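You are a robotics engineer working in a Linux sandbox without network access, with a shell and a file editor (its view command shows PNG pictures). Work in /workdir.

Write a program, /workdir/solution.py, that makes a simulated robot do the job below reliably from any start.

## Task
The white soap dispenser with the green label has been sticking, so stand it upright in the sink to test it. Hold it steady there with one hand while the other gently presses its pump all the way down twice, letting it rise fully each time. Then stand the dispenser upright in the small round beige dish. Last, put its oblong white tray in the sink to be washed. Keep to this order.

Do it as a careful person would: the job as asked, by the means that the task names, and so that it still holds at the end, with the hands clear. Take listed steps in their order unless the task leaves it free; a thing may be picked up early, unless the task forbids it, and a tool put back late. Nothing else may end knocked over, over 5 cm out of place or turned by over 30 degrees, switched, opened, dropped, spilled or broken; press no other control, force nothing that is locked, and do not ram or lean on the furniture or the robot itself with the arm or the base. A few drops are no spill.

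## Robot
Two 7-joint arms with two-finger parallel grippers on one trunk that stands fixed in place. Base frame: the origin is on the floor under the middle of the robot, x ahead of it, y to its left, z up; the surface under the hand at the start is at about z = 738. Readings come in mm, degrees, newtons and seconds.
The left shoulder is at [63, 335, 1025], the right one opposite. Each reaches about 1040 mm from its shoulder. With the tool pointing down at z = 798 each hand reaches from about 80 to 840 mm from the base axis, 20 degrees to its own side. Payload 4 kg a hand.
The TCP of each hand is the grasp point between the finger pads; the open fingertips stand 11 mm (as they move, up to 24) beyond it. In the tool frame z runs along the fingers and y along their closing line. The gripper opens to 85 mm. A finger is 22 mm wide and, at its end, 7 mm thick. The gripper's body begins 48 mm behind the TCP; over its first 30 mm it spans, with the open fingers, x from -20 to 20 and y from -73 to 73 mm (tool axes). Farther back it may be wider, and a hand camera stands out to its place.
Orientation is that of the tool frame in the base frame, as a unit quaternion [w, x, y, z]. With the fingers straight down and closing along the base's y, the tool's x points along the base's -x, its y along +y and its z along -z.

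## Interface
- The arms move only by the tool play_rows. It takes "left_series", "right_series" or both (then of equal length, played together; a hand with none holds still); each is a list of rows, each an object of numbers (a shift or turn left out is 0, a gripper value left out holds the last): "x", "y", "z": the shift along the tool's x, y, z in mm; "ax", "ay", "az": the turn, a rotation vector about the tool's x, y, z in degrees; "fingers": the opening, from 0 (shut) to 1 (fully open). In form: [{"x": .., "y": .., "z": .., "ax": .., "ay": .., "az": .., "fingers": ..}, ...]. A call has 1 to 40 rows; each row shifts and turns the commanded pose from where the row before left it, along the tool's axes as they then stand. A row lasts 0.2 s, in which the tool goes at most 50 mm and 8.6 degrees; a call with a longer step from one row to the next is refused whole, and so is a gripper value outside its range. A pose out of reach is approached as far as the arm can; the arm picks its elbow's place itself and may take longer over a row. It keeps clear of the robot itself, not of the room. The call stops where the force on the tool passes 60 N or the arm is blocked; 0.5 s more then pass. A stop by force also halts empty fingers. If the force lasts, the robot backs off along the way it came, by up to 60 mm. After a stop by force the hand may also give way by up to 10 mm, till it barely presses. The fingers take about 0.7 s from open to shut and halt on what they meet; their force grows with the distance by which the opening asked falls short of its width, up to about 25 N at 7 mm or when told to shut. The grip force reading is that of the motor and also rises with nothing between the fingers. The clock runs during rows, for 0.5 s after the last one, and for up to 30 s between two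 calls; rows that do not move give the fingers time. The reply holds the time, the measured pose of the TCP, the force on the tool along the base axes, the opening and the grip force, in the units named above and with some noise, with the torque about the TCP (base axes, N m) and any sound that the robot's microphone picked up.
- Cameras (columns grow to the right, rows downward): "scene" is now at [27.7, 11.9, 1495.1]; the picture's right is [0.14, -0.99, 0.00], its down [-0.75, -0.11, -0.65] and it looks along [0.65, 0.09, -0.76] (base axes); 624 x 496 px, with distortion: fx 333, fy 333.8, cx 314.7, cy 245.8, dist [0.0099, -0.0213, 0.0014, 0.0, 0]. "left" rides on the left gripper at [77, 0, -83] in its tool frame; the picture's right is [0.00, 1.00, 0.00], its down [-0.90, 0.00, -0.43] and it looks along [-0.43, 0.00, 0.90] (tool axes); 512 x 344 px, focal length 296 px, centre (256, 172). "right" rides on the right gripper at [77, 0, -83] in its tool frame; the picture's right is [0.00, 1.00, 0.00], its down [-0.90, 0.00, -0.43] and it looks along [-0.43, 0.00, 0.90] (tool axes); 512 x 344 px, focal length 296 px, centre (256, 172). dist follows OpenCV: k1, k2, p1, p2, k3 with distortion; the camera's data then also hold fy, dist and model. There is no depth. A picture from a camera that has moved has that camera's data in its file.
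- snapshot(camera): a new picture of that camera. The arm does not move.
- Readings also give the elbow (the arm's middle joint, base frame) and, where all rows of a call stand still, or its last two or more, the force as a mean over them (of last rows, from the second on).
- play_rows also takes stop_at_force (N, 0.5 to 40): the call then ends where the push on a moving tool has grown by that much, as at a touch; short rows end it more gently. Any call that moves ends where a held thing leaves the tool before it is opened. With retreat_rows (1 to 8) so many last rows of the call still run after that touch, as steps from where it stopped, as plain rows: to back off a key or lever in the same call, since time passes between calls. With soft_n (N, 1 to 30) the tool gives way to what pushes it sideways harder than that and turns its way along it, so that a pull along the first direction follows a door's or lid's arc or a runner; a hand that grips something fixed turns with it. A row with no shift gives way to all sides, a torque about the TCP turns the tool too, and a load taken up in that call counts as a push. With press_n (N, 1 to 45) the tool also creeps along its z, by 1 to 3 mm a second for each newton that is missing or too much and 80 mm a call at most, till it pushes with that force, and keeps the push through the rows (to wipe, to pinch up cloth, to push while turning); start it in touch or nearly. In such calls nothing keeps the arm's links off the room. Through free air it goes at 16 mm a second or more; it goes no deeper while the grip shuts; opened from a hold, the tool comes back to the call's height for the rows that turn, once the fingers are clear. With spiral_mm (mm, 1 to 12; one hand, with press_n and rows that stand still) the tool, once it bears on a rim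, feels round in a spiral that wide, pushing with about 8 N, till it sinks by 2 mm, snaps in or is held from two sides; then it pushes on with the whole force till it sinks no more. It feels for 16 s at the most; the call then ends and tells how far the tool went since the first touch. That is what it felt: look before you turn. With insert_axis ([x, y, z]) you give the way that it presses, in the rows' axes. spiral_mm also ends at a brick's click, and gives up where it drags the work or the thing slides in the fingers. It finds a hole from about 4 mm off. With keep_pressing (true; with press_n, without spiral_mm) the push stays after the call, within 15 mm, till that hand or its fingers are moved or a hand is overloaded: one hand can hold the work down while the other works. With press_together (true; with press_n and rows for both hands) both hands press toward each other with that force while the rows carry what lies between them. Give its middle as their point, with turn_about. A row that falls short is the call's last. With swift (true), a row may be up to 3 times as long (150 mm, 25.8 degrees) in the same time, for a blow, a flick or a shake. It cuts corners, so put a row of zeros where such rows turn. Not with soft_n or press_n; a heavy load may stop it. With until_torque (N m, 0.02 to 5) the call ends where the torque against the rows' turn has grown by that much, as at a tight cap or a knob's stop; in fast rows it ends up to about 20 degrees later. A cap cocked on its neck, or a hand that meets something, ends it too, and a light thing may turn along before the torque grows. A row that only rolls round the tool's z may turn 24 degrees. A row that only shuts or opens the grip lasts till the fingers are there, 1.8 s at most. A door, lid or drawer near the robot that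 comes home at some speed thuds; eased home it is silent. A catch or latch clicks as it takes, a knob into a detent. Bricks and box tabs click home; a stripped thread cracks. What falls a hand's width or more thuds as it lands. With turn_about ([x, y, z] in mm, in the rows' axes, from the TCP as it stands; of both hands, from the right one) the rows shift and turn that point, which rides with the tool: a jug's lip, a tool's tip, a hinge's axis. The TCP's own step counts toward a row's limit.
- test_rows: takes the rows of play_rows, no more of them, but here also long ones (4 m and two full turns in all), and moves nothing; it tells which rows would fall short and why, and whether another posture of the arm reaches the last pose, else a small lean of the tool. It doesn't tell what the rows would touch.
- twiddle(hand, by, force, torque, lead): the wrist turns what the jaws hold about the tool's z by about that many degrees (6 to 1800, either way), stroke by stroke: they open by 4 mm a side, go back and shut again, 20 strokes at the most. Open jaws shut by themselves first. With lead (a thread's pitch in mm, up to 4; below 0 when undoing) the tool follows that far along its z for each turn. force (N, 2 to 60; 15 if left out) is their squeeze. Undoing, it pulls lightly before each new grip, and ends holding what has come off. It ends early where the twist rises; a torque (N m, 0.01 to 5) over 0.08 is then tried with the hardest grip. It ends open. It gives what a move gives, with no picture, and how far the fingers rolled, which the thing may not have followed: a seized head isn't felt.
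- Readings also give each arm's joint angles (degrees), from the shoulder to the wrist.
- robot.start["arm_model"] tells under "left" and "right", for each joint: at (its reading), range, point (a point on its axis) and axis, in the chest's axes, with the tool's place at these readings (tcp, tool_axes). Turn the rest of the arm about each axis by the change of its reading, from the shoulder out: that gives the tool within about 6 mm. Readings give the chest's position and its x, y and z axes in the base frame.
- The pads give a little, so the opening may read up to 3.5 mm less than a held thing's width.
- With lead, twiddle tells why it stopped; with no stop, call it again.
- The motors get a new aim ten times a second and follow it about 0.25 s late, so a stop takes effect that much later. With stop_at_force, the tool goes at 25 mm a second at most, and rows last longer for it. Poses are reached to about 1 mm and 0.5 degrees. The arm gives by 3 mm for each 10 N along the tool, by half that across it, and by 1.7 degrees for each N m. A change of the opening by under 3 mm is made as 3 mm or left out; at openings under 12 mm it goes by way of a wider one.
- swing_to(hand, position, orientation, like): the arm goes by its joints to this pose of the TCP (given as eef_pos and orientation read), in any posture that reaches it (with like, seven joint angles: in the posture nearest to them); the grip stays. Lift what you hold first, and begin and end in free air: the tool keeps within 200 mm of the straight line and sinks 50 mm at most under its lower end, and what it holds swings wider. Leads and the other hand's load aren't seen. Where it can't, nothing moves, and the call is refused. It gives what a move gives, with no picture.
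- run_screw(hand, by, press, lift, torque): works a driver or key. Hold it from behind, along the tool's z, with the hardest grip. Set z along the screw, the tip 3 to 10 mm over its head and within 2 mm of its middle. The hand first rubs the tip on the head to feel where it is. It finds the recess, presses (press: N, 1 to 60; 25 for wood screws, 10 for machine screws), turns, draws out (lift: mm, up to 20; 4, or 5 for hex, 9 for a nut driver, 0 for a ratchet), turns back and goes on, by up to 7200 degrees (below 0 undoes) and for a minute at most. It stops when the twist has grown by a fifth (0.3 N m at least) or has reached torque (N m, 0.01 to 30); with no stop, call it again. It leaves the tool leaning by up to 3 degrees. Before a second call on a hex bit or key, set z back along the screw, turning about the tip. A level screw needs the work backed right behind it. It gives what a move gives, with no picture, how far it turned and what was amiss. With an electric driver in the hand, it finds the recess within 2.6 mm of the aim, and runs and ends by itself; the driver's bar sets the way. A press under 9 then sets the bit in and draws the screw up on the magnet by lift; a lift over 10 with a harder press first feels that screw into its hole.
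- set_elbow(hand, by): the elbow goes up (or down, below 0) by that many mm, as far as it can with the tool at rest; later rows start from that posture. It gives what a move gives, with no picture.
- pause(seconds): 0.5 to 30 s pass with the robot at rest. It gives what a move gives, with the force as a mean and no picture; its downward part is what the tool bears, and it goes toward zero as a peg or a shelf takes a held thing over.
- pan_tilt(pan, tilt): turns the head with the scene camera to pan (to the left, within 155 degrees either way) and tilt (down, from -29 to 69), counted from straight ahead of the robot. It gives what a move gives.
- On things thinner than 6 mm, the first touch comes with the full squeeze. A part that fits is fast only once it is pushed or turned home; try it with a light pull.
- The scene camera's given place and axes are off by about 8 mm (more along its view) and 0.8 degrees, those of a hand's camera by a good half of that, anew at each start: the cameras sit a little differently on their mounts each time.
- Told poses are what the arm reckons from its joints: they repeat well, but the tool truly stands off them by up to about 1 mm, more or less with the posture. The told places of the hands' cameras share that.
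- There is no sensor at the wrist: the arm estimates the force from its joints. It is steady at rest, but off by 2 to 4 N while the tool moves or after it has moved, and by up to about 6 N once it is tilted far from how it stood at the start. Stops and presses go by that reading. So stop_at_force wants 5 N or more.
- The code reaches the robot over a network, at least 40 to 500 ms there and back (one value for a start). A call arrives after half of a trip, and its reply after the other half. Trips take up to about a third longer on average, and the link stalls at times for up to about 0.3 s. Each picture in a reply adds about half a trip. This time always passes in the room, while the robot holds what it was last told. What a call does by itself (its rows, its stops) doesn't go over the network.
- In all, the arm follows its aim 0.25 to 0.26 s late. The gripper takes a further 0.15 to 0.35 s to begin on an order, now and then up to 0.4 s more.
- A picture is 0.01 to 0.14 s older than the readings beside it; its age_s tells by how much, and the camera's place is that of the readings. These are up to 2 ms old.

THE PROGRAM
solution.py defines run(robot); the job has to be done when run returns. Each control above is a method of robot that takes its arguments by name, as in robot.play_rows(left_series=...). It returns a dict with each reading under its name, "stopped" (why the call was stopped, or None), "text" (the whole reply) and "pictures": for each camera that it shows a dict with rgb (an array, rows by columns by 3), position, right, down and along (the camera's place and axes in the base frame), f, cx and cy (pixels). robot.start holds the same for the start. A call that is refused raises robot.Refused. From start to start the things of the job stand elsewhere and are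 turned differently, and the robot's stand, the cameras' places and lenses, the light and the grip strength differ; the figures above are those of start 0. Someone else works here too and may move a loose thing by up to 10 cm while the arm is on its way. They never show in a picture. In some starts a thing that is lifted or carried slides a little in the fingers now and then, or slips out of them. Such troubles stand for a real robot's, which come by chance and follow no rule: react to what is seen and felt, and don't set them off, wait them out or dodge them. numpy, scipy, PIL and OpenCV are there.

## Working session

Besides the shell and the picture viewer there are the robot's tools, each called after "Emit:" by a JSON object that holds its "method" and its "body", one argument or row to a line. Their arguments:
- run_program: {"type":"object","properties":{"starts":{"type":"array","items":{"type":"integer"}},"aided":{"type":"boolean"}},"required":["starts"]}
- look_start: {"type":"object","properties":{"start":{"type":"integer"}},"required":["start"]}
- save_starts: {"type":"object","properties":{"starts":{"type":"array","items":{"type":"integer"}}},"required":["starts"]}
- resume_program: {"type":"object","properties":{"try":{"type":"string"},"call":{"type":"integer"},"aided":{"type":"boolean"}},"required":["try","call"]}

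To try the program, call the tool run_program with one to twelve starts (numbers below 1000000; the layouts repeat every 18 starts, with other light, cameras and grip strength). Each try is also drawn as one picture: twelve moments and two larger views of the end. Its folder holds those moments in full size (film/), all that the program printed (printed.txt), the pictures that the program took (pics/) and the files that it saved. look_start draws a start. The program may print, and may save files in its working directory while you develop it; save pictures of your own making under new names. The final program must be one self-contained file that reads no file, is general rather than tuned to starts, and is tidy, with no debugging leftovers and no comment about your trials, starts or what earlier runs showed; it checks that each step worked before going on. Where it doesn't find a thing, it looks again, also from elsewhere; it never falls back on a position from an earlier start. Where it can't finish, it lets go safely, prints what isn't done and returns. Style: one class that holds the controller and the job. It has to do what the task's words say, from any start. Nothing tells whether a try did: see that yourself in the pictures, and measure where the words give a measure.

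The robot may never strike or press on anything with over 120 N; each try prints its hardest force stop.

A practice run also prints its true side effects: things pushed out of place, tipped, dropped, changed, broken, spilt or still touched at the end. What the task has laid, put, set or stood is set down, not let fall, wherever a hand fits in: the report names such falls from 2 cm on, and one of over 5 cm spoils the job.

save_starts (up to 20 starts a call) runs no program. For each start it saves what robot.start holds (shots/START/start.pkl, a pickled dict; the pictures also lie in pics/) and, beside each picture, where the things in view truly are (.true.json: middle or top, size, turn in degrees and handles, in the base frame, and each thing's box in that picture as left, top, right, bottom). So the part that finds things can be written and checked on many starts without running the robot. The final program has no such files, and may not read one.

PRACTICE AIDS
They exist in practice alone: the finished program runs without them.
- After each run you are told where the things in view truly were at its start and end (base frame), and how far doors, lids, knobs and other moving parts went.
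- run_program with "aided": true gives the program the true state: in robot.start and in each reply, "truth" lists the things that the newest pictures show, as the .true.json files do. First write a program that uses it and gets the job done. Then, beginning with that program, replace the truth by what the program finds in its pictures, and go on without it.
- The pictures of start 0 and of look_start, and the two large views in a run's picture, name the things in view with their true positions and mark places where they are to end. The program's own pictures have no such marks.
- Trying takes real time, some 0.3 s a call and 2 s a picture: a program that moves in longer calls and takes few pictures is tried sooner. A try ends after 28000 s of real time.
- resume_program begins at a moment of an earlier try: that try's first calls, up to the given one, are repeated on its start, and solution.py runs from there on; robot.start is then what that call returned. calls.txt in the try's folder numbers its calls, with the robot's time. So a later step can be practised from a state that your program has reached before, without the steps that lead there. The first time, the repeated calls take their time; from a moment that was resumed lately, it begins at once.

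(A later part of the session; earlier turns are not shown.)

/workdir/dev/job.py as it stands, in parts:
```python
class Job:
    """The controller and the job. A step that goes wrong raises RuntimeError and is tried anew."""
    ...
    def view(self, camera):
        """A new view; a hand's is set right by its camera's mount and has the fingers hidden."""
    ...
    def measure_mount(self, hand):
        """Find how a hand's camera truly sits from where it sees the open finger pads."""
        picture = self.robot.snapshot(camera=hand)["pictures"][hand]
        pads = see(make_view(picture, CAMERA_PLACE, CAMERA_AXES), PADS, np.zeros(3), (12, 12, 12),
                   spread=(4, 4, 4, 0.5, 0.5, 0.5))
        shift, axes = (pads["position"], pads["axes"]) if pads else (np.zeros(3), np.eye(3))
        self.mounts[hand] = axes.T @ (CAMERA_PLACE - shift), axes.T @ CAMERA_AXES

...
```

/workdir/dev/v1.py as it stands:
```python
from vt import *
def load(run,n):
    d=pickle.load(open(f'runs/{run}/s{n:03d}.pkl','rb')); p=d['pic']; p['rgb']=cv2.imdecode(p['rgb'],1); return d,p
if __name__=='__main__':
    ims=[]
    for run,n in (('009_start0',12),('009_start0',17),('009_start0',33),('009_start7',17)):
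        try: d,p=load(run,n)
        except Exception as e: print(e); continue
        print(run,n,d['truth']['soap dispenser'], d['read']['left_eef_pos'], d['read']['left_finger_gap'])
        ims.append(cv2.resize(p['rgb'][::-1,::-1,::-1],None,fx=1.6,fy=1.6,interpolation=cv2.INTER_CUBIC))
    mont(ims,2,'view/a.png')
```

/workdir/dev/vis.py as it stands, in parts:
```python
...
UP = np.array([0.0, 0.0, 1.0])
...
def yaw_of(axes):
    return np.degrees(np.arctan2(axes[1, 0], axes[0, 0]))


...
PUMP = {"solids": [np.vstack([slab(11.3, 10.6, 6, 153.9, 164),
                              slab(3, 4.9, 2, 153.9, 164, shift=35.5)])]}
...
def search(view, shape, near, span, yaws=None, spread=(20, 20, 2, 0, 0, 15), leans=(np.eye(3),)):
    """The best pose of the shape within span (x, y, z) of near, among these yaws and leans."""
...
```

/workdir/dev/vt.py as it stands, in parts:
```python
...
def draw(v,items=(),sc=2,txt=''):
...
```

View /workdir/runs/033_start37/film.png

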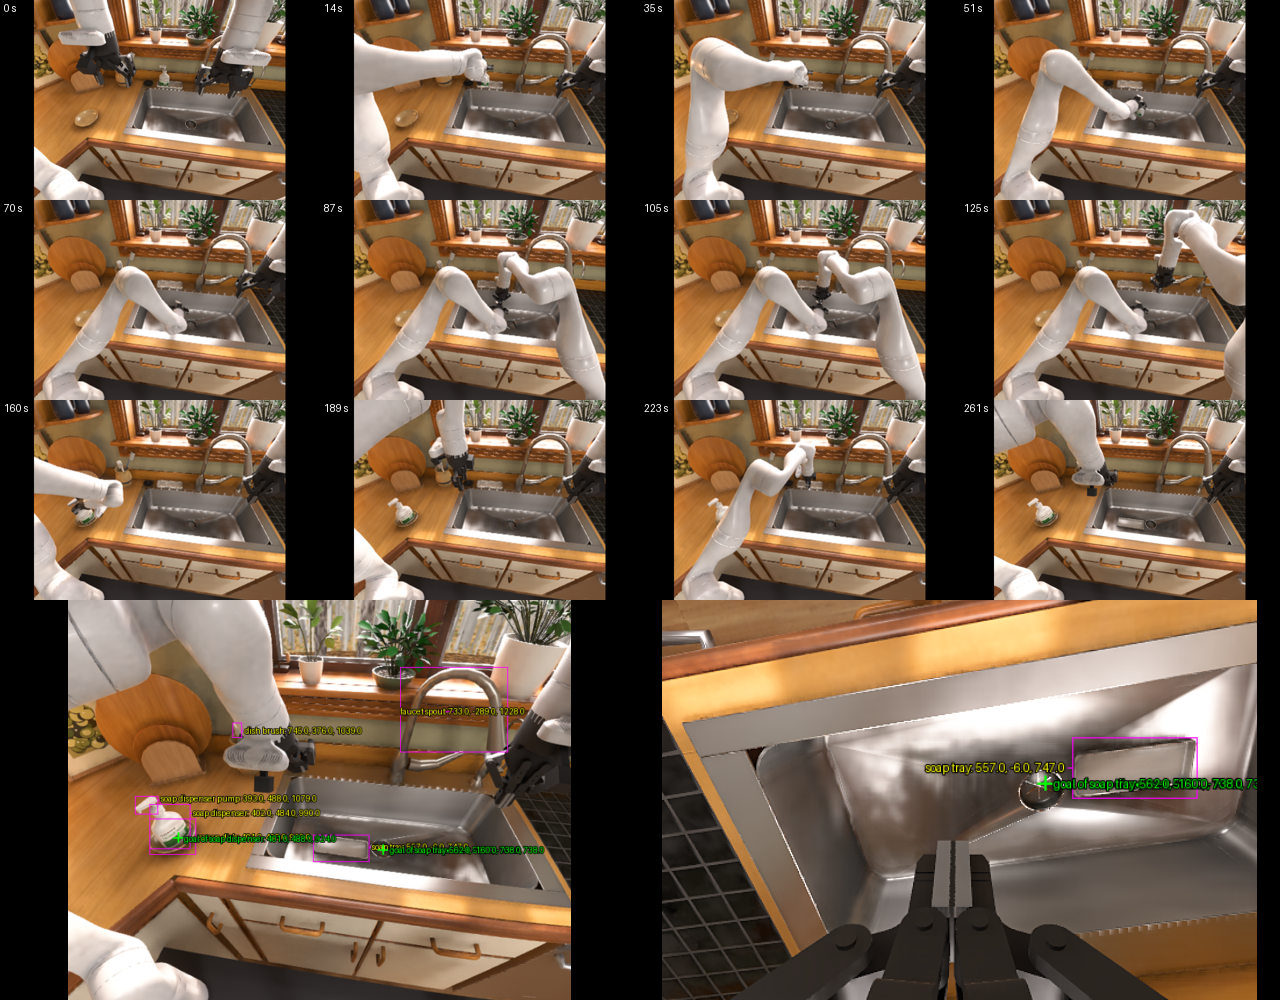

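```bash
cd /workdir; for s in 44 37; do grep -E '^[0-9]+ play r' runs/033_start$s/log.txt | cut -c1-90 | sed -n 4,28p; echo; done
```

```text
34 play r 12 55.8 [634.9, -68.3, 961.4] F [-1.0, -1.1, 1.2] gap 0.0 q [33, 50, 24, 47, -18
36 play r 4 57.7 [634.4, -67.6, 929.5] F [1.0, -0.8, 1.4] gap 0.0 q [33, 51, 24, 51, -18, 
37 play r 2 58.6 [634.6, -67.5, 927.0] F [0.5, -0.6, 2.7] gap 0.0 q [33, 51, 24, 51, -18, 
38 play r 2 59.6 [634.4, -67.8, 925.6] F [0.0, -1.2, 6.5] gap 0.0 q [33, 51, 23, 52, -18, 
39 play r 2 60.6 [634.7, -67.6, 924.0] F [-0.2, -1.6, 9.8] gap 0.0 q [33, 51, 23, 52, -18,
40 play r 2 61.6 [634.8, -67.7, 922.6] F [-1.3, -2.0, 13.2] gap 0.0 q [33, 51, 23, 52, -18
41 play r 2 62.6 [634.9, -67.8, 921.4] F [-2.7, -2.3, 15.9] gap 0.0 q [33, 51, 23, 52, -18
42 play r 2 63.6 [634.8, -67.8, 919.6] F [-3.6, -2.6, 20.0] gap 0.0 q [33, 51, 23, 53, -18
43 play r 2 64.6 [635.1, -67.6, 919.1] F [-4.4, -2.3, 21.0] gap 0.0 q [33, 51, 23, 53, -18
44 play r 2 65.6 [634.9, -67.6, 918.4] F [-5.2, -2.8, 23.4] gap 0.0 q [33, 51, 23, 53, -18
45 play r 2 66.6 [635.1, -67.4, 917.3] F [-5.8, -2.7, 25.5] gap 0.0 q [33, 51, 23, 53, -18
46 play r 2 67.6 [634.9, -67.6, 916.7] F [-5.9, -3.1, 26.1] gap 0.0 q [33, 51, 23, 53, -18
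47 play r 2 68.6 [635.1, -67.5, 916.2] F [-6.2, -3.6, 27.8] gap 0.0 q [33, 51, 23, 53, -18
48 play r 2 69.6 [635.0, -67.8, 915.5] F [-5.0, -3.4, 29.3] gap 0.0 q [33, 51, 23, 53, -18
49 play r 2 70.6 [634.9, -67.6, 914.7] F [-5.8, -3.1, 31.4] gap 0.0 q [33, 51, 23, 54, -18
50 play r 2 71.5 [635.1, -67.7, 913.8] F [-6.3, -3.8, 33.1] gap 0.0 q [33, 51, 23, 54, -18
51 play r 2 72.5 [635.5, -67.5, 913.6] F [-7.8, -4.2, 36.8] gap 0.0 q [33, 51, 23, 53, -18
52 play r 2 73.5 [635.2, -67.6, 913.6] F [-8.0, -4.5, 38.9] gap 0.0 q [33, 51, 23, 54, -18
53 play r 2 74.5 [635.3, -67.6, 913.6] F [-8.7, -4.8, 41.3] gap 0.0 q [33, 51, 23, 54, -18
54 play r 10 77.3 [634.5, -67.8, 929.8] F [0.9, 1.5, -3.1] gap 0.0 q [33, 51, 23, 51, -18,
55 play r 4 78.7 [634.9, -68.4, 962.4] F [0.0, 0.0, -1.2] gap 0.0 q [32, 50, 23, 47, -17, 
58 play r 5 82.3 [635.3, -67.8, 930.1] F [0.3, 0.1, 0.6] gap 0.0 q [34, 51, 24, 51, -19, 8
59 play r 2 83.3 [635.1, -68.1, 926.8] F [0.3, -0.1, 2.1] gap 0.0 q [34, 51, 24, 51, -19, 
60 play r 2 84.3 [635.3, -68.2, 925.2] F [-0.2, 0.3, 5.8] gap 0.0 q [34, 51, 24, 52, -19, 
61 play r 2 85.2 [635.3, -68.3, 923.4] F [-1.2, 0.0, 9.3] gap 0.0 q [34, 51, 24, 52, -19, 

46 play r 12 79.4 [631.6, -57.3, 962.3] F [-1.6, -1.1, 0.4] gap 0.0 q [32, 50, 19, 46, -14
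48 play r 5 81.7 [631.7, -57.1, 929.5] F [-0.5, 0.1, 0.2] gap 0.0 q [32, 50, 19, 50, -14, 
49 play r 2 82.7 [631.9, -57.4, 926.6] F [-0.8, -0.1, 1.4] gap 0.0 q [32, 51, 18, 51, -14,
50 play r 2 83.8 [631.8, -57.3, 923.6] F [-1.2, -0.3, 4.3] gap 0.0 q [32, 51, 18, 51, -14,
51 play r 2 84.9 [631.7, -57.1, 921.9] F [-2.2, -0.8, 6.5] gap 0.0 q [32, 51, 18, 52, -14,
52 play r 2 86.0 [631.9, -57.1, 919.7] F [-3.0, -1.3, 9.3] gap 0.0 q [32, 51, 18, 52, -14,
53 play r 2 87.1 [631.9, -57.2, 917.5] F [-3.8, -1.6, 11.6] gap 0.0 q [32, 51, 18, 52, -14
54 play r 2 88.2 [632.0, -57.1, 916.6] F [-4.2, -1.9, 12.6] gap 0.0 q [32, 51, 18, 52, -14
55 play r 2 89.3 [631.8, -57.4, 915.6] F [-4.4, -2.3, 13.8] gap 0.0 q [32, 51, 18, 52, -14
56 play r 2 90.4 [631.8, -57.3, 914.7] F [-4.9, -2.6, 15.1] gap 0.0 q [32, 51, 18, 52, -14
57 play r 2 91.5 [632.2, -56.9, 913.3] F [-5.2, -3.0, 16.3] gap 0.0 q [32, 51, 18, 53, -14
58 play r 2 92.6 [632.2, -56.9, 913.2] F [-5.8, -3.3, 18.5] gap 0.0 q [32, 51, 18, 53, -14
59 play r 2 93.7 [632.3, -56.9, 913.2] F [-6.7, -3.7, 21.2] gap 0.0 q [32, 51, 18, 53, -14
60 play r 2 94.8 [632.4, -56.9, 913.2] F [-7.5, -3.6, 23.6] gap 0.0 q [33, 51, 19, 53, -15
61 play r 10 97.5 [632.2, -57.5, 930.3] F [-0.6, 0.4, -2.9] gap 0.0 q [33, 50, 19, 50, -15
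62 play r 4 99.1 [631.9, -57.9, 961.0] F [-1.5, 0.3, -1.4] gap 0.0 q [32, 50, 19, 46, -15,
65 play r 4 102.9 [632.2, -57.2, 930.0] F [-1.7, -1.1, -0.5] gap 0.0 q [33, 50, 19, 50, -1
66 play r 2 104.0 [632.3, -57.3, 926.8] F [-1.1, -0.9, 0.3] gap 0.0 q [33, 51, 19, 51, -15
67 play r 2 105.1 [632.3, -57.4, 924.3] F [-1.2, -1.3, 3.1] gap 0.0 q [33, 51, 19, 51, -15
68 play r 2 106.2 [632.2, -57.5, 922.1] F [-1.7, -1.0, 6.3] gap 0.0 q [33, 51, 19, 51, -15
69 play r 2 107.3 [632.2, -57.4, 920.2] F [-3.0, -1.9, 8.8] gap 0.0 q [33, 51, 19, 52, -15
70 play r 2 108.3 [632.4, -57.3, 917.8] F [-4.1, -2.6, 11.7] gap 0.0 q [33, 51, 19, 52, -1
71 play r 2 109.4 [632.4, -57.5, 916.8] F [-4.9, -2.8, 13.1] gap 0.0 q [32, 51, 18, 52, -1
72 play r 2 110.5 [632.4, -57.5, 915.9] F [-5.1, -2.5, 13.8] gap 0.0 q [32, 51, 18, 52, -1
73 play r 2 111.6 [632.6, -57.4, 915.0] F [-5.4, -2.9, 15.1] gap 0.0 q [32, 51, 18, 52, -1
```

```bash
cd /workdir; cp dev/vis.py dev/vis_033.py; cp dev/job.py dev/job_033.py; cat dev/vis.py dev/job.py > solution.py; grep -n -E 'truth|open\(|pickle|import' solution.py; md5sum solution.py
```

```text
7:import cv2
8:import numpy as np
9:from scipy.spatial.transform import Rotation
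541e7e94718821c3328efc9d72ac016a  solution.py
```

Emit:
{"method": "run_program", "body": {
  "starts": [216,217,218,219,220,221,222,223,224]
}}

```text
start 216: the program ran to its end; ended at 215 s after 123 calls; force stops 0; side effects: none; picture: runs/034_start216/film.png
truly, at the start (base frame, mm): soap dispenser middle [750.0, 75.0, 991.0], turned -90.0 degrees; kitchen sink top [512.0, -160.0, 738.0], turned 0.0 degrees; soap dispenser pump middle [750.0, 85.0, 1081.0], slid to -0.0 (shut 0.0, open 13.0); spoon dish middle [421.0, 497.0, 929.0], turned -145.0 degrees; soap tray middle [750.0, 30.0, 928.0], turned 0.0 degrees; faucet spout middle [683.0, -289.0, 1228.0], turned to 60.0 degrees (shut 0.0, open 60.0)
truly, at the end (base frame, mm): soap dispenser middle [422.0, 499.0, 990.0], turned -13.0 degrees; kitchen sink top [512.0, -160.0, 738.0], turned 0.0 degrees; soap dispenser pump middle [412.0, 501.0, 1079.0], slid to -0.0 (shut 0.0, open 13.0); spoon dish middle [421.0, 497.0, 929.0], turned -145.0 degrees; soap tray middle [508.0, -19.0, 747.0], turned -1.0 degrees; faucet spout middle [683.0, -289.0, 1228.0], turned to 60.0 degrees (shut 0.0, open 60.0); dish brush middle [695.0, 376.0, 1039.0], turned -135.0 degrees; faucet lever middle [740.0, -283.0, 998.0], turned to 0.0 degrees (shut 0.0, open 45.0); pothos cutting middle [825.0, 141.0, 1340.0], turned 0.0 degrees; sink stopper middle [750.0, 205.0, 933.0], turned 0.0 degrees
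truly, parts that move: soap dispenser pump slides from 0 (shut) to 13 (open) mm: -0 at the start, -0 to 13 on the way, -0 at the end; faucet spout turns from 0 (shut) to 60 (open) degrees: 60 at the start, 60 to 60 on the way, 60 at the end; faucet lever turns from 0 (shut) to 45 (open) degrees: 0 at the start, 0 to 0 on the way, 0 at the end; sink window left crank turns from 0 (shut) to 720 (open) degrees: 0 at the start, 0 to 0 on the way, 0 at the end; left tip-out tray turns from 0 (shut) to 40 (open) degrees: -0 at the start, -0 to -0 on the way, -0 at the end; right tip-out tray turns from 0 (shut) to 40 (open) degrees: -0 at the start, -0 to -0 on the way, -0 at the end
The job is done.

start 217: the program ran to its end; ended at 696 s after 437 calls; force stops 0; side effects: none; picture: runs/034_start217/film.png
truly, at the start (base frame, mm): soap dispenser middle [800.0, 75.0, 991.0], turned -90.0 degrees; kitchen sink top [562.0, -160.0, 738.0], turned 0.0 degrees; soap dispenser pump middle [800.0, 85.0, 1081.0], slid to -0.0 (shut 0.0, open 13.0); spoon dish middle [401.0, 488.0, 929.0], turned -82.0 degrees; soap tray middle [800.0, 30.0, 928.0], turned 0.0 degrees; faucet spout middle [733.0, -289.0, 1228.0], turned to 60.0 degrees (shut 0.0, open 60.0)
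truly, at the end (base frame, mm): soap dispenser middle [664.0, -66.0, 807.0], turned -135.0 degrees; kitchen sink top [562.0, -160.0, 738.0], turned 0.0 degrees; soap dispenser pump middle [671.0, -59.0, 896.0], slid to -0.0 (shut 0.0, open 13.0); spoon dish middle [401.0, 488.0, 929.0], turned -82.0 degrees; soap tray middle [800.0, 30.0, 928.0], turned 0.0 degrees; sink stopper middle [800.0, 205.0, 933.0], turned 0.0 degrees; faucet lever middle [790.0, -283.0, 998.0], turned to 0.0 degrees (shut 0.0, open 45.0); faucet spout middle [733.0, -289.0, 1228.0], turned to 60.0 degrees (shut 0.0, open 60.0); left tip-out tray middle [297.0, 88.0, 747.0], turned to -0.0 degrees (shut 0.0, open 40.0)
truly, parts that move: soap dispenser pump slides from 0 (shut) to 13 (open) mm: -0 at the start, -0 to 13 on the way, -0 at the end; faucet spout turns from 0 (shut) to 60 (open) degrees: 60 at the start, 60 to 60 on the way, 60 at the end; faucet lever turns from 0 (shut) to 45 (open) degrees: 0 at the start, 0 to 0 on the way, 0 at the end; sink window left crank turns from 0 (shut) to 720 (open) degrees: 0 at the start, 0 to 0 on the way, 0 at the end; left tip-out tray turns from 0 (shut) to 40 (open) degrees: -0 at the start, -0 to -0 on the way, -0 at the end
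Trying to press the pump twice: the pump was not seen to rise fully.
Trying to press the pump twice: the pump was not seen to rise fully.
Trying to press the pump twice: the pump was not seen to rise fully.
Trying to press the pump twice: the pump was not seen to rise fully.
Trying to press the pump twice: the pump was not seen to rise fully.
Trying to press the pump twice: the pump was not seen to rise fully.
Trying to press the pump twice: the pump was not seen to rise fully.
Trying to press the pump twice: the pump was not seen to rise fully.
Trying to press the pump twice: the pump was not seen to rise fully.
Trying to press the pump twice: the pump was not seen to rise fully.
Not done: press the pump twice; stand the dispenser in the dish; put the tray in the sink; take the left hand clear.

start 218: the program ran to its end; ended at 219 s after 116 calls; force stops 0; side effects: none; picture: runs/034_start218/film.png
truly, at the start (base frame, mm): soap dispenser middle [736.0, 29.0, 991.0], turned -80.0 degrees; kitchen sink top [512.0, -160.0, 738.0], turned 0.0 degrees; soap dispenser pump middle [734.0, 39.0, 1081.0], slid to -0.0 (shut 0.0, open 13.0); spoon dish middle [323.0, 481.0, 929.0], turned -109.0 degrees; soap tray middle [744.0, -15.0, 928.0], turned 10.0 degrees; faucet spout middle [683.0, -289.0, 1228.0], turned to 60.0 degrees (shut 0.0, open 60.0)
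truly, at the end (base frame, mm): soap dispenser middle [323.0, 481.0, 990.0], turned 10.0 degrees; kitchen sink top [512.0, -160.0, 738.0], turned 0.0 degrees; soap dispenser pump middle [313.0, 480.0, 1079.0], slid to -0.0 (shut 0.0, open 13.0); spoon dish middle [323.0, 481.0, 929.0], turned -109.0 degrees; soap tray middle [514.0, -10.0, 747.0], turned 0.0 degrees; faucet spout middle [683.0, -289.0, 1228.0], turned to 60.0 degrees (shut 0.0, open 60.0); dish brush middle [695.0, 376.0, 1039.0], turned -135.0 degrees; faucet lever middle [740.0, -283.0, 998.0], turned to 0.0 degrees (shut 0.0, open 45.0); pothos cutting middle [825.0, 141.0, 1340.0], turned 0.0 degrees; sink stopper middle [750.0, 205.0, 933.0], turned 0.0 degrees
truly, parts that move: soap dispenser pump slides from 0 (shut) to 13 (open) mm: -0 at the start, -0 to 13 on the way, -0 at the end; faucet spout turns from 0 (shut) to 60 (open) degrees: 60 at the start, 60 to 60 on the way, 60 at the end; faucet lever turns from 0 (shut) to 45 (open) degrees: 0 at the start, 0 to 0 on the way, 0 at the end; left tip-out tray turns from 0 (shut) to 40 (open) degrees: -0 at the start, -0 to -0 on the way, -0 at the end; right tip-out tray turns from 0 (shut) to 40 (open) degrees: -0 at the start, -0 to -0 on the way, -0 at the end
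The job is done.

start 219: the program ran to its end; ended at 234 s after 118 calls; force stops 0; side effects: none; picture: runs/034_start219/film.png
truly, at the start (base frame, mm): soap dispenser middle [800.0, 75.0, 991.0], turned -90.0 degrees; kitchen sink top [562.0, -160.0, 738.0], turned 0.0 degrees; soap dispenser pump middle [800.0, 85.0, 1081.0], slid to -0.0 (shut 0.0, open 13.0); spoon dish middle [351.0, 421.0, 929.0], turned -82.0 degrees; soap tray middle [800.0, 30.0, 928.0], turned 0.0 degrees; faucet spout middle [733.0, -289.0, 1228.0], turned to 60.0 degrees (shut 0.0, open 60.0)
truly, at the end (base frame, mm): soap dispenser middle [351.0, 421.0, 990.0], turned -3.0 degrees; kitchen sink top [562.0, -160.0, 738.0], turned 0.0 degrees; soap dispenser pump middle [341.0, 422.0, 1079.0], slid to -0.0 (shut 0.0, open 13.0); spoon dish middle [351.0, 421.0, 929.0], turned -82.0 degrees; soap tray middle [554.0, -5.0, 747.0], turned 0.0 degrees; faucet spout middle [733.0, -289.0, 1228.0], turned to 60.0 degrees (shut 0.0, open 60.0); dish brush middle [745.0, 376.0, 1039.0], turned -135.0 degrees
truly, parts that move: soap dispenser pump slides from 0 (shut) to 13 (open) mm: -0 at the start, -0 to 13 on the way, -0 at the end; faucet spout turns from 0 (shut) to 60 (open) degrees: 60 at the start, 60 to 60 on the way, 60 at the end; faucet lever turns from 0 (shut) to 45 (open) degrees: 0 at the start, 0 to 0 on the way, 0 at the end; sink window left crank turns from 0 (shut) to 720 (open) degrees: 0 at the start, 0 to 0 on the way, 0 at the end; left tip-out tray turns from 0 (shut) to 40 (open) degrees: -0 at the start, -0 to -0 on the way, -0 at the end; right tip-out tray turns from 0 (shut) to 40 (open) degrees: -0 at the start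, -0 to -0 on the way, -0 at the end
The job is done.

start 220: the program ran to its end; ended at 221 s after 114 calls; force stops 0; side effects: none; picture: runs/034_start220/film.png
truly, at the start (base frame, mm): soap dispenser middle [743.0, -65.0, 991.0], turned 102.0 degrees; kitchen sink top [512.0, -160.0, 738.0], turned 0.0 degrees; soap dispenser pump middle [745.0, -75.0, 1081.0], slid to -0.0 (shut 0.0, open 13.0); spoon dish middle [466.0, 431.0, 929.0], turned -78.0 degrees; soap tray middle [734.0, -21.0, 928.0], turned -168.0 degrees; faucet spout middle [683.0, -289.0, 1228.0], turned to 60.0 degrees (shut 0.0, open 60.0); dish brush middle [695.0, 376.0, 1039.0], turned -135.0 degrees
truly, at the end (base frame, mm): soap dispenser middle [467.0, 431.0, 990.0], turned 168.0 degrees; kitchen sink top [512.0, -160.0, 738.0], turned 0.0 degrees; soap dispenser pump middle [477.0, 429.0, 1079.0], slid to -0.0 (shut 0.0, open 13.0); spoon dish middle [466.0, 431.0, 929.0], turned -78.0 degrees; soap tray middle [519.0, -16.0, 747.0], turned 180.0 degrees; faucet spout middle [683.0, -289.0, 1228.0], turned to 60.0 degrees (shut 0.0, open 60.0); dish brush middle [695.0, 376.0, 1039.0], turned -135.0 degrees; faucet lever middle [740.0, -283.0, 998.0], turned to 0.0 degrees (shut 0.0, open 45.0); pothos cutting middle [825.0, 141.0, 1340.0], turned 0.0 degrees; sink stopper middle [750.0, 205.0, 933.0], turned 0.0 degrees
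truly, parts that move: soap dispenser pump slides from 0 (shut) to 13 (open) mm: -0 at the start, -0 to 13 on the way, -0 at the end; faucet spout turns from 0 (shut) to 60 (open) degrees: 60 at the start, 60 to 60 on the way, 60 at the end; faucet lever turns from 0 (shut) to 45 (open) degrees: 0 at the start, 0 to 0 on the way, 0 at the end; sink window left crank turns from 0 (shut) to 720 (open) degrees: 0 at the start, 0 to 0 on the way, 0 at the end; left tip-out tray turns from 0 (shut) to 40 (open) degrees: -0 at the start, -0 to -0 on the way, -0 at the end; right tip-out tray turns from 0 (shut) to 40 (open) degrees: -0 at the start, -0 to -0 on the way, -0 at the end
The job is done.

start 221: the program ran to its end; ended at 240 s after 124 calls; force stops 0; side effects: none; picture: runs/034_start221/film.png
truly, at the start (base frame, mm): soap dispenser middle [800.0, 75.0, 991.0], turned -90.0 degrees; kitchen sink top [562.0, -160.0, 738.0], turned 0.0 degrees; soap dispenser pump middle [800.0, 85.0, 1081.0], slid to -0.0 (shut 0.0, open 13.0); spoon dish middle [400.0, 428.0, 929.0], turned -171.0 degrees; soap tray middle [800.0, 30.0, 928.0], turned 0.0 degrees; faucet spout middle [733.0, -289.0, 1228.0], turned to 60.0 degrees (shut 0.0, open 60.0)
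truly, at the end (base frame, mm): soap dispenser middle [401.0, 430.0, 990.0], turned -11.0 degrees; kitchen sink top [562.0, -160.0, 738.0], turned 0.0 degrees; soap dispenser pump middle [392.0, 432.0, 1079.0], slid to -0.0 (shut 0.0, open 13.0); spoon dish middle [400.0, 428.0, 929.0], turned -171.0 degrees; soap tray middle [566.0, -33.0, 747.0], turned 0.0 degrees; faucet spout middle [733.0, -289.0, 1228.0], turned to 60.0 degrees (shut 0.0, open 60.0); dish brush middle [745.0, 376.0, 1039.0], turned -135.0 degrees
truly, parts that move: soap dispenser pump slides from 0 (shut) to 13 (open) mm: -0 at the start, -0 to 13 on the way, -0 at the end; faucet spout turns from 0 (shut) to 60 (open) degrees: 60 at the start, 60 to 60 on the way, 60 at the end; faucet lever turns from 0 (shut) to 45 (open) degrees: 0 at the start, 0 to 0 on the way, 0 at the end; sink window left crank turns from 0 (shut) to 720 (open) degrees: 0 at the start, 0 to 0 on the way, 0 at the end; left tip-out tray turns from 0 (shut) to 40 (open) degrees: -0 at the start, -0 to -0 on the way, -0 at the end; right tip-out tray turns from 0 (shut) to 40 (open) degrees: -0 at the start, -0 to -0 on the way, -0 at the end
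The job is done.

start 222: the program ran to its end; ended at 220 s after 116 calls; force stops 0; side effects: none; picture: runs/034_start222/film.png
truly, at the start (base frame, mm): soap dispenser middle [800.0, 75.0, 991.0], turned -90.0 degrees; kitchen sink top [562.0, -160.0, 738.0], turned 0.0 degrees; soap dispenser pump middle [800.0, 85.0, 1081.0], slid to -0.0 (shut 0.0, open 13.0); spoon dish middle [502.0, 617.0, 929.0], turned -103.0 degrees; soap tray middle [800.0, 30.0, 928.0], turned 0.0 degrees; faucet spout middle [733.0, -289.0, 1228.0], turned to 60.0 degrees (shut 0.0, open 60.0)
truly, at the end (base frame, mm): soap dispenser middle [502.0, 621.0, 990.0], turned -19.0 degrees; kitchen sink top [562.0, -160.0, 738.0], turned 0.0 degrees; soap dispenser pump middle [493.0, 625.0, 1079.0], slid to -0.0 (shut 0.0, open 13.0); spoon dish middle [502.0, 617.0, 929.0], turned -103.0 degrees; soap tray middle [578.0, -6.0, 747.0], turned -1.0 degrees; faucet spout middle [733.0, -289.0, 1228.0], turned to 60.0 degrees (shut 0.0, open 60.0); dish brush middle [745.0, 376.0, 1039.0], turned -135.0 degrees
truly, parts that move: soap dispenser pump slides from 0 (shut) to 13 (open) mm: -0 at the start, -0 to 13 on the way, -0 at the end; faucet spout turns from 0 (shut) to 60 (open) degrees: 60 at the start, 60 to 60 on the way, 60 at the end; faucet lever turns from 0 (shut) to 45 (open) degrees: 0 at the start, 0 to 0 on the way, 0 at the end; sink window left crank turns from 0 (shut) to 720 (open) degrees: 0 at the start, 0 to 0 on the way, 0 at the end; left tip-out tray turns from 0 (shut) to 40 (open) degrees: -0 at the start, -0 to -0 on the way, -0 at the end; right tip-out tray turns from 0 (shut) to 40 (open) degrees: -0 at the start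, -0 to -0 on the way, -0 at the end
The job is done.

start 223: the program ran to its end; ended at 238 s after 136 calls; force stops 0; side effects: none; picture: runs/034_start223/film.png
truly, at the start (base frame, mm): soap dispenser middle [735.0, -32.0, 991.0], turned 90.0 degrees; kitchen sink top [512.0, -160.0, 738.0], turned 0.0 degrees; soap dispenser pump middle [735.0, -42.0, 1081.0], slid to -0.0 (shut 0.0, open 13.0); spoon dish middle [422.0, 324.0, 929.0], turned -77.0 degrees; soap tray middle [735.0, 13.0, 928.0], turned -180.0 degrees; faucet spout middle [683.0, -289.0, 1228.0], turned to 60.0 degrees (shut 0.0, open 60.0)
truly, at the end (base frame, mm): soap dispenser middle [422.0, 323.0, 990.0], turned 167.0 degrees; kitchen sink top [512.0, -160.0, 738.0], turned 0.0 degrees; soap dispenser pump middle [431.0, 321.0, 1079.0], slid to -0.0 (shut 0.0, open 13.0); spoon dish middle [422.0, 324.0, 929.0], turned -77.0 degrees; soap tray middle [527.0, -31.0, 747.0], turned -180.0 degrees; faucet spout middle [683.0, -289.0, 1228.0], turned to 60.0 degrees (shut 0.0, open 60.0); dish brush middle [695.0, 376.0, 1039.0], turned -135.0 degrees; faucet lever middle [740.0, -283.0, 998.0], turned to 0.0 degrees (shut 0.0, open 45.0); pothos cutting middle [825.0, 141.0, 1340.0], turned 0.0 degrees; sink stopper middle [750.0, 205.0, 933.0], turned 0.0 degrees
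truly, parts that move: soap dispenser pump slides from 0 (shut) to 13 (open) mm: -0 at the start, -0 to 13 on the way, -0 at the end; faucet spout turns from 0 (shut) to 60 (open) degrees: 60 at the start, 60 to 60 on the way, 60 at the end; faucet lever turns from 0 (shut) to 45 (open) degrees: 0 at the start, 0 to 0 on the way, 0 at the end; sink window left crank turns from 0 (shut) to 720 (open) degrees: 0 at the start, 0 to 0 on the way, 0 at the end; left tip-out tray turns from 0 (shut) to 40 (open) degrees: -0 at the start, -0 to -0 on the way, -0 at the end; right tip-out tray turns from 0 (shut) to 40 (open) degrees: -0 at the start, -0 to -0 on the way, -0 at the end; drinking water lever turns from 0 (shut) to 60 (open) degrees: 0 at the start, 0 to 0 on the way, 0 at the end
Trying to stand the dispenser in the sink: the dispenser slid down in the fingers.
Trying to put the tray in the sink: the tray is no longer where it was seen.
The job is done.

start 224: the program ran to its end; ended at 229 s after 117 calls; force stops 0; side effects: none; picture: runs/034_start224/film.png
truly, at the start (base frame, mm): soap dispenser middle [790.0, -89.0, 991.0], turned 85.0 degrees; kitchen sink top [562.0, -160.0, 738.0], turned 0.0 degrees; soap dispenser pump middle [789.0, -99.0, 1081.0], slid to -0.0 (shut 0.0, open 13.0); spoon dish middle [371.0, 371.0, 929.0], turned -78.0 degrees; soap tray middle [794.0, -44.0, 928.0], turned 175.0 degrees; faucet spout middle [733.0, -289.0, 1228.0], turned to 60.0 degrees (shut 0.0, open 60.0)
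truly, at the end (base frame, mm): soap dispenser middle [370.0, 370.0, 990.0], turned 165.0 degrees; kitchen sink top [562.0, -160.0, 738.0], turned 0.0 degrees; soap dispenser pump middle [380.0, 368.0, 1079.0], slid to -0.0 (shut 0.0, open 13.0); spoon dish middle [371.0, 371.0, 929.0], turned -78.0 degrees; soap tray middle [551.0, -24.0, 747.0], turned 180.0 degrees; faucet spout middle [733.0, -289.0, 1228.0], turned to 60.0 degrees (shut 0.0, open 60.0); dish brush middle [745.0, 376.0, 1039.0], turned -135.0 degrees
truly, parts that move: soap dispenser pump slides from 0 (shut) to 13 (open) mm: -0 at the start, -0 to 13 on the way, -0 at the end; faucet spout turns from 0 (shut) to 60 (open) degrees: 60 at the start, 60 to 60 on the way, 60 at the end; faucet lever turns from 0 (shut) to 45 (open) degrees: 0 at the start, 0 to 0 on the way, 0 at the end; sink window left crank turns from 0 (shut) to 720 (open) degrees: 0 at the start, 0 to 0 on the way, 0 at the end; left tip-out tray turns from 0 (shut) to 40 (open) degrees: -0 at the start, -0 to -0 on the way, -0 at the end; right tip-out tray turns from 0 (shut) to 40 (open) degrees: -0 at the start, -0 to -0 on the way, -0 at the end
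The job is done.
```

```bash
cd /workdir; ls runs/034_start217 runs/034_start217/pics | head -60; sed -n 25,70p runs/034_start217/calls.txt | cut -c1-200; cat dev/show.py
```

```text
runs/034_start217:
calls.txt
film
film.png
pics
printed.txt
solution.py

runs/034_start217/pics:
000_left.json
000_left.png
000_right.json
000_right.png
000_scene.json
000_scene.png
001_left.json
001_left.png
002_right.json
002_right.png
003_scene.json
003_scene.png
009_left.json
009_left.png
012_left.json
012_left.png
014_left.json
014_left.png
016_left.json
016_left.png
022_left.json
022_left.png
025_left.json
025_left.png
034_left.json
034_left.png
037_left.json
037_left.png
044_right.json
044_right.png
071_right.json
071_right.png
074_right.json
074_right.png
076_right.json
076_right.png
078_right.json
078_right.png
081_right.json
081_right.png
083_right.json
083_right.png
086_right.json
086_right.png
088_right.json
088_right.png
090_right.json
090_right.png
093_right.json
093_right.png
095_right.json
25 45.6 s play_rows
26 47.5 s play_rows
27 47.8 s snapshot
28 49.5 s play_rows
29 51.1 s play_rows
30 51.4 s snapshot
31 53.9 s play_rows
32 55.5 s play_rows
33 60.8 s play_rows
34 64.8 s play_rows
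35 65.1 s snapshot
36 68.1 s play_rows
37 69.3 s play_rows
38 70.6 s play_rows
39 71.8 s play_rows
40 73.1 s play_rows
41 74.3 s play_rows
42 75.5 s play_rows
43 76.8 s play_rows
44 78.0 s play_rows
45 79.2 s play_rows
46 80.5 s play_rows
47 81.7 s play_rows
48 82.9 s play_rows
49 84.2 s play_rows
50 85.4 s play_rows
51 86.6 s play_rows
52 87.8 s play_rows
53 89.0 s play_rows
54 92.0 s play_rows
55 93.9 s play_rows
56 95.7 s pause
57 96.0 s snapshot
58 98.2 s pause
59 98.5 s snapshot
60 100.7 s pause
61 101.0 s snapshot
62 103.3 s pause
63 103.6 s snapshot
64 105.7 s pause
65 106.1 s snapshot
66 108.3 s pause
67 108.6 s snapshot
68 110.7 s pause
69 111.1 s snapshot
70 113.3 s pause
from v1 import *
SH={'disp':DISPENSER,'tray':TRAY,'dish':DISH,'sink':SINK,'pads':PADS,'pump':PUMP,'hang':HANGING}
def shot(run,n,sc=1.3):
    fits=pickle.load(open(f'runs/{run}/fits.pkl','rb')); d,p=load(run,n)
    fs=[f for f in fits if f[0]==n]
    if not fs:
        return cv2.resize(p['rgb'][:,:,::-1],None,fx=sc,fy=sc)
    v=make_view(p,fs[0][3],fs[0][4]); H=v['hidden'].shape
    best={}
    for f in fs:
        if f[1] not in best or f[2]['merit']>best[f[1]][2]['merit']: best[f[1]]=f
    v['hidden']=np.unpackbits(fs[-1][5])[:H[0]*H[1]].reshape(H)
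    return draw(v,[(SH[k],f[2]) for k,f in best.items()],sc,f'{run} {n} '+' '.join('%s %.2f/%.2f'%(k,f[2]['score'],f[2]['seen']) for k,f in best.items()))
if __name__=='__main__':
    ims=[]
    for a in sys.argv[1:]:
        run,ns=a.split(':')
        ims+=[shot(run,int(n)) for n in ns.split(',')]
    mont(ims,min(3,len(ims)),'view/a.png')
```

View /workdir/runs/034_start217/film.png

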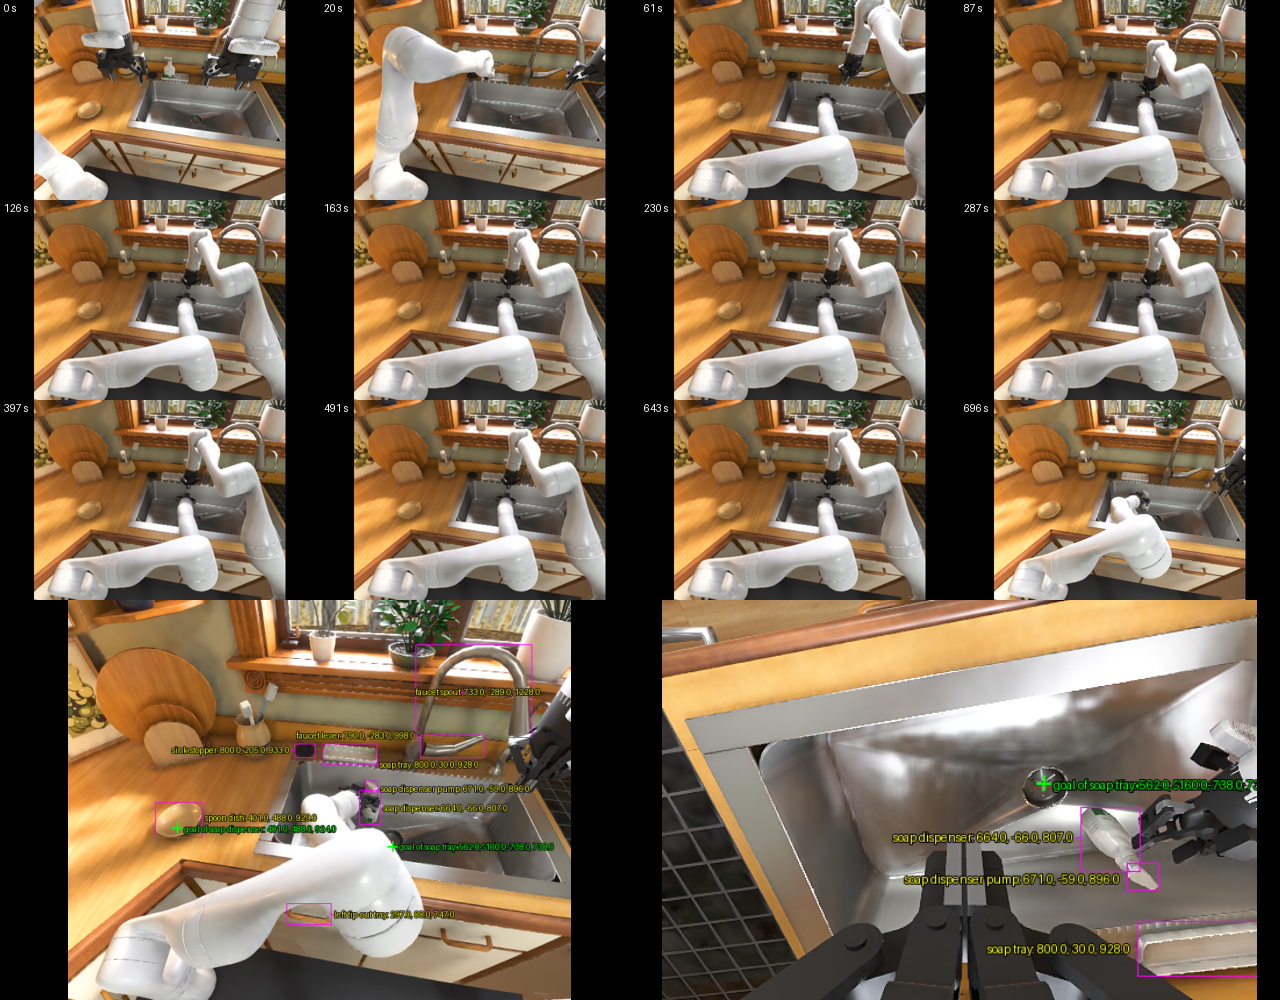

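```bash
cd /workdir; cat dev/v1.py | head -50; cat runs/034_start217/pics/044_right.json; echo; cat runs/034_start217/pics/071_right.json; echo; python3 - <<'E'
import cv2,numpy as np
ims=[cv2.imread(f'runs/034_start217/pics/{n}_right.png') for n in ('044','071','093')]
cv2.imwrite('view/a.png',np.vstack([np.hstack(ims),np.hstack([cv2.resize(i[70:242,128:384],None,fx=2,fy=2,interpolation=cv2.INTER_CUBIC) for i in ims])]))
E
```

```text
from vt import *
def load(run,n):
    d=pickle.load(open(f'runs/{run}/s{n:03d}.pkl','rb')); p=d['pic']; p['rgb']=cv2.imdecode(p['rgb'],1); return d,p
if __name__=='__main__':
    ims=[]
    for run,n in (('009_start0',12),('009_start0',17),('009_start0',33),('009_start7',17)):
        try: d,p=load(run,n)
        except Exception as e: print(e); continue
        print(run,n,d['truth']['soap dispenser'], d['read']['left_eef_pos'], d['read']['left_finger_gap'])
        ims.append(cv2.resize(p['rgb'][::-1,::-1,::-1],None,fx=1.6,fy=1.6,interpolation=cv2.INTER_CUBIC))
    mont(ims,2,'view/a.png')
{"position": [742.8, -54.7, 1044.5], "right": [0.1628, -0.9867, 0.0027], "down": [-0.8911, -0.1459, 0.4298], "along": [-0.4236, -0.0725, -0.9029], "f": 295.5, "cx": 256.0, "cy": 172.0, "age_s": 0.046}
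{"position": [742.5, -56.0, 1044.4], "right": [0.1637, -0.9865, -0.0001], "down": [-0.8908, -0.1478, 0.4296], "along": [-0.4239, -0.0703, -0.903], "f": 295.5, "cx": 256.0, "cy": 172.0, "age_s": 0.047}
```

View /workdir/view/a.png

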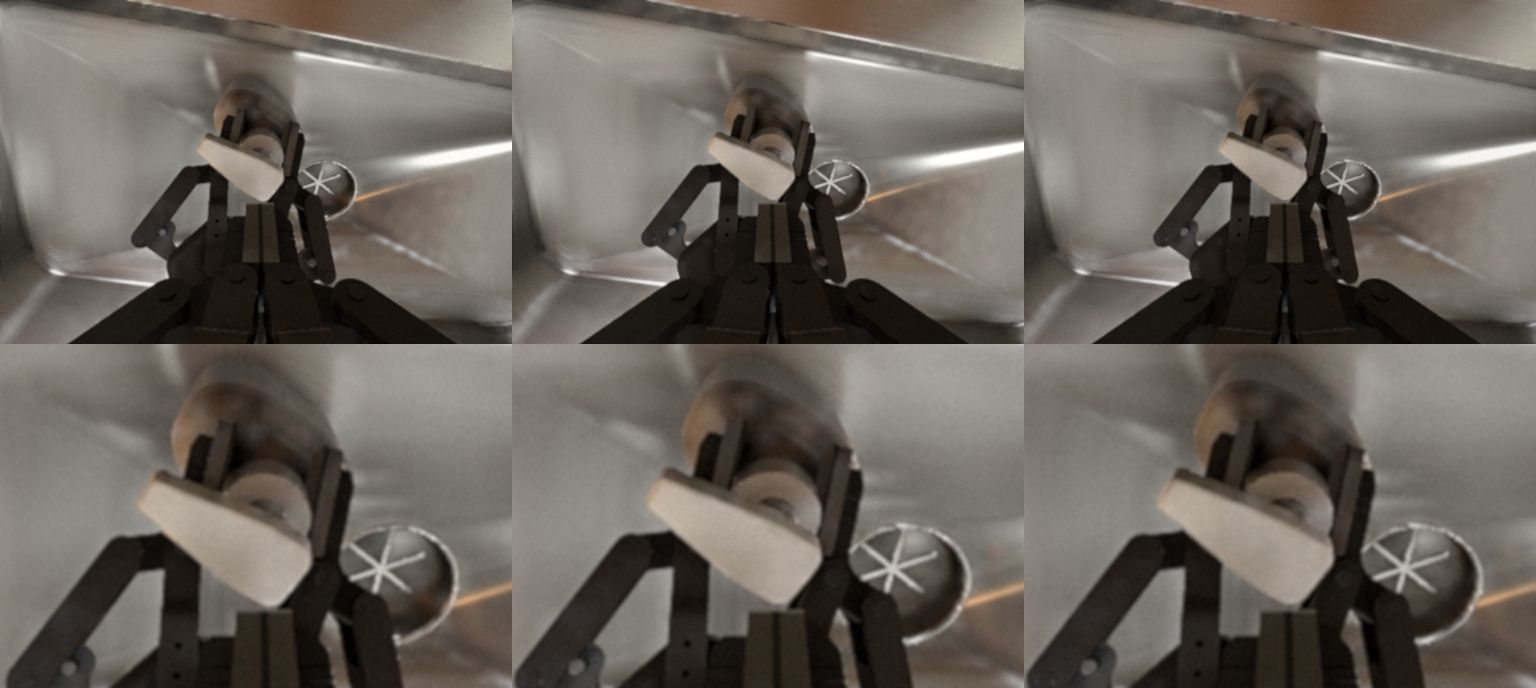

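```bash
cd /workdir; cat dev/vt.py; cat > dev/p1.py <<'E'
import sys,json,glob; sys.path.insert(0,'dev')
from vt import *
exec(open('dev/job.py').read())
def pic(run,n):
    f=glob.glob(f'runs/{run}/pics/{n:03d}_*.json')[0]; p=json.load(open(f)); p['rgb']=cv2.imread(f[:-4]+'png')[:,:,::-1].copy(); return p
class R:
    start={}
    def snapshot(s,camera): return {'pictures':{camera:s.p}}
r=R(); j=Job(r); run='034_start217'
r.p=pic(run,2); j.measure_mount('right'); print(j.mounts); j.readings['right_finger_gap']=0
r.p=pic(run,44); v=j.view('right')
ims=[]
for y0 in (45,):
    f=search(v,PUMP,np.array([663,-67,738.]),(9,9,0),spread=(5,5,.3,0,0,8),yaws=y0+np.arange(-24,25,6)); print(f['position'],yaw_of(f['axes']),f['score'],f['seen'])
v['rgb']=r.p['rgb']; ims.append(draw(v,[(PUMP,f)],2,'first'))
top=f['position']
for n in (71,74,76,93):
    r.p=pic(run,n); v=j.view('right'); v['rgb']=r.p['rgb']
    g=search(v,PUMP,top-6*UP,(0,0,9),yaws=[yaw_of(f['axes'])],spread=(.2,.2,8,0,0,3)); print(n,g['position'],yaw_of(g['axes']),g['score'],g['seen'])
    if n==71: ims.append(draw(v,[(PUMP,g)],2,'after'))
cv2.imwrite('view/a.png',np.hstack([i[150:500,300:720] for i in ims]).repeat(2,0).repeat(2,1))
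E
python3 dev/p1.py
```

```text
import sys,pickle,time,json,glob; sys.path.insert(0,'dev')
from vis import *
np.set_printoptions(precision=1,suppress=True,linewidth=200)
CAM=np.array([77,0,-83.]); 
def cam_of(p): return np.array(p['position'],float), np.column_stack([p['right'],p['down'],p['along']])
_a=np.radians(25.5); CAX=np.array([[0,1,0],[-np.cos(_a),0,-np.sin(_a)],[-np.sin(_a),0,np.cos(_a)]]).T
def tool_of(p):
    o,A=cam_of(p); R=A@CAX.T; return o-R@CAM,R
def draw(v,items=(),sc=2,txt=''):
    im=v['rgb'][:,:,::-1].copy(); im[v['hidden']>0]=im[v['hidden']>0]//2+np.array([90,0,0],np.uint8)
    im=cv2.resize(im,None,fx=sc,fy=sc,interpolation=cv2.INTER_CUBIC)
    for shape,f in items:
        P,N=outline(v,shape,f['position'],f['axes'],260); seen,off,st=edge_offsets(v,P,N,2)
        for q,s,o in zip((project(v,P)+.5)*sc-.5,st,off):
            cv2.circle(im,tuple(np.round(q*8).astype(int).clip(-9999,99999).tolist()),8,(0,255,0) if s>.4 and abs(o)<1.3 else (0,0,255),-1,shift=3)
    if v['axes'][2,1]>0: im=np.ascontiguousarray(im[::-1,::-1])
    cv2.putText(im,txt,(5,18),0,.55,(0,255,255),1)
    return im
def mont(ims,cols,out):
    H=max(i.shape[0] for i in ims);W=max(i.shape[1] for i in ims)
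    ims=[np.pad(i,((0,H-i.shape[0]),(0,W-i.shape[1]),(0,0))) for i in ims]
    while len(ims)%cols: ims.append(np.zeros_like(ims[0]))
    cv2.imwrite(out,np.vstack([np.hstack(ims[i:i+cols]) for i in range(0,len(ims),cols)]))
def truth0(s):
    T={}
    for c in ['scene','left','right']:
        for t in json.load(open(f'shots/{s}/pics/000_{c}.true.json'))['things']: T[t['name']]=t
    return T
def calib(p):
    f=search(make_view(p,CAM,CAX),PADS,np.zeros(3),(12,12,12),spread=(4,4,4,.5,.5,.5))
    return f['axes'].T@(CAM-f['position']), f['axes'].T@CAX, f
def hand_view(p,cal,gap):
    P,R=tool_of(p); v=make_view(p,P+R@cal[0],R@cal[1]); hide(v,fingers(gap),P,R); return v,P,R
def thing(r,n): 
    return ([t for t in r['truth'] if t['name']==n] or [None])[0]
{'right': (array([ 76.3,  -1.4, -84. ]), array([[ 0. , -0.9, -0.4],
       [ 1. ,  0. , -0. ],
       [ 0. , -0.4,  0.9]]))}
[664.5 -68.7 738. ] 65.80121423412497 0.6646633653551618 0.7653846153846153
71 [664.5 -68.7 731.2] 64.50722387007524 0.6016847144254156 0.8461538461538461
74 [664.5 -68.7 731.4] 64.43358384385633 0.6251057612972426 0.8461538461538461
76 [664.5 -68.7 731.4] 64.46933338445241 0.6150273487681819 0.8461538461538461
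93 [664.5 -68.7 731.1] 64.7772016148847 0.6125728815630117 0.8461538461538461
```

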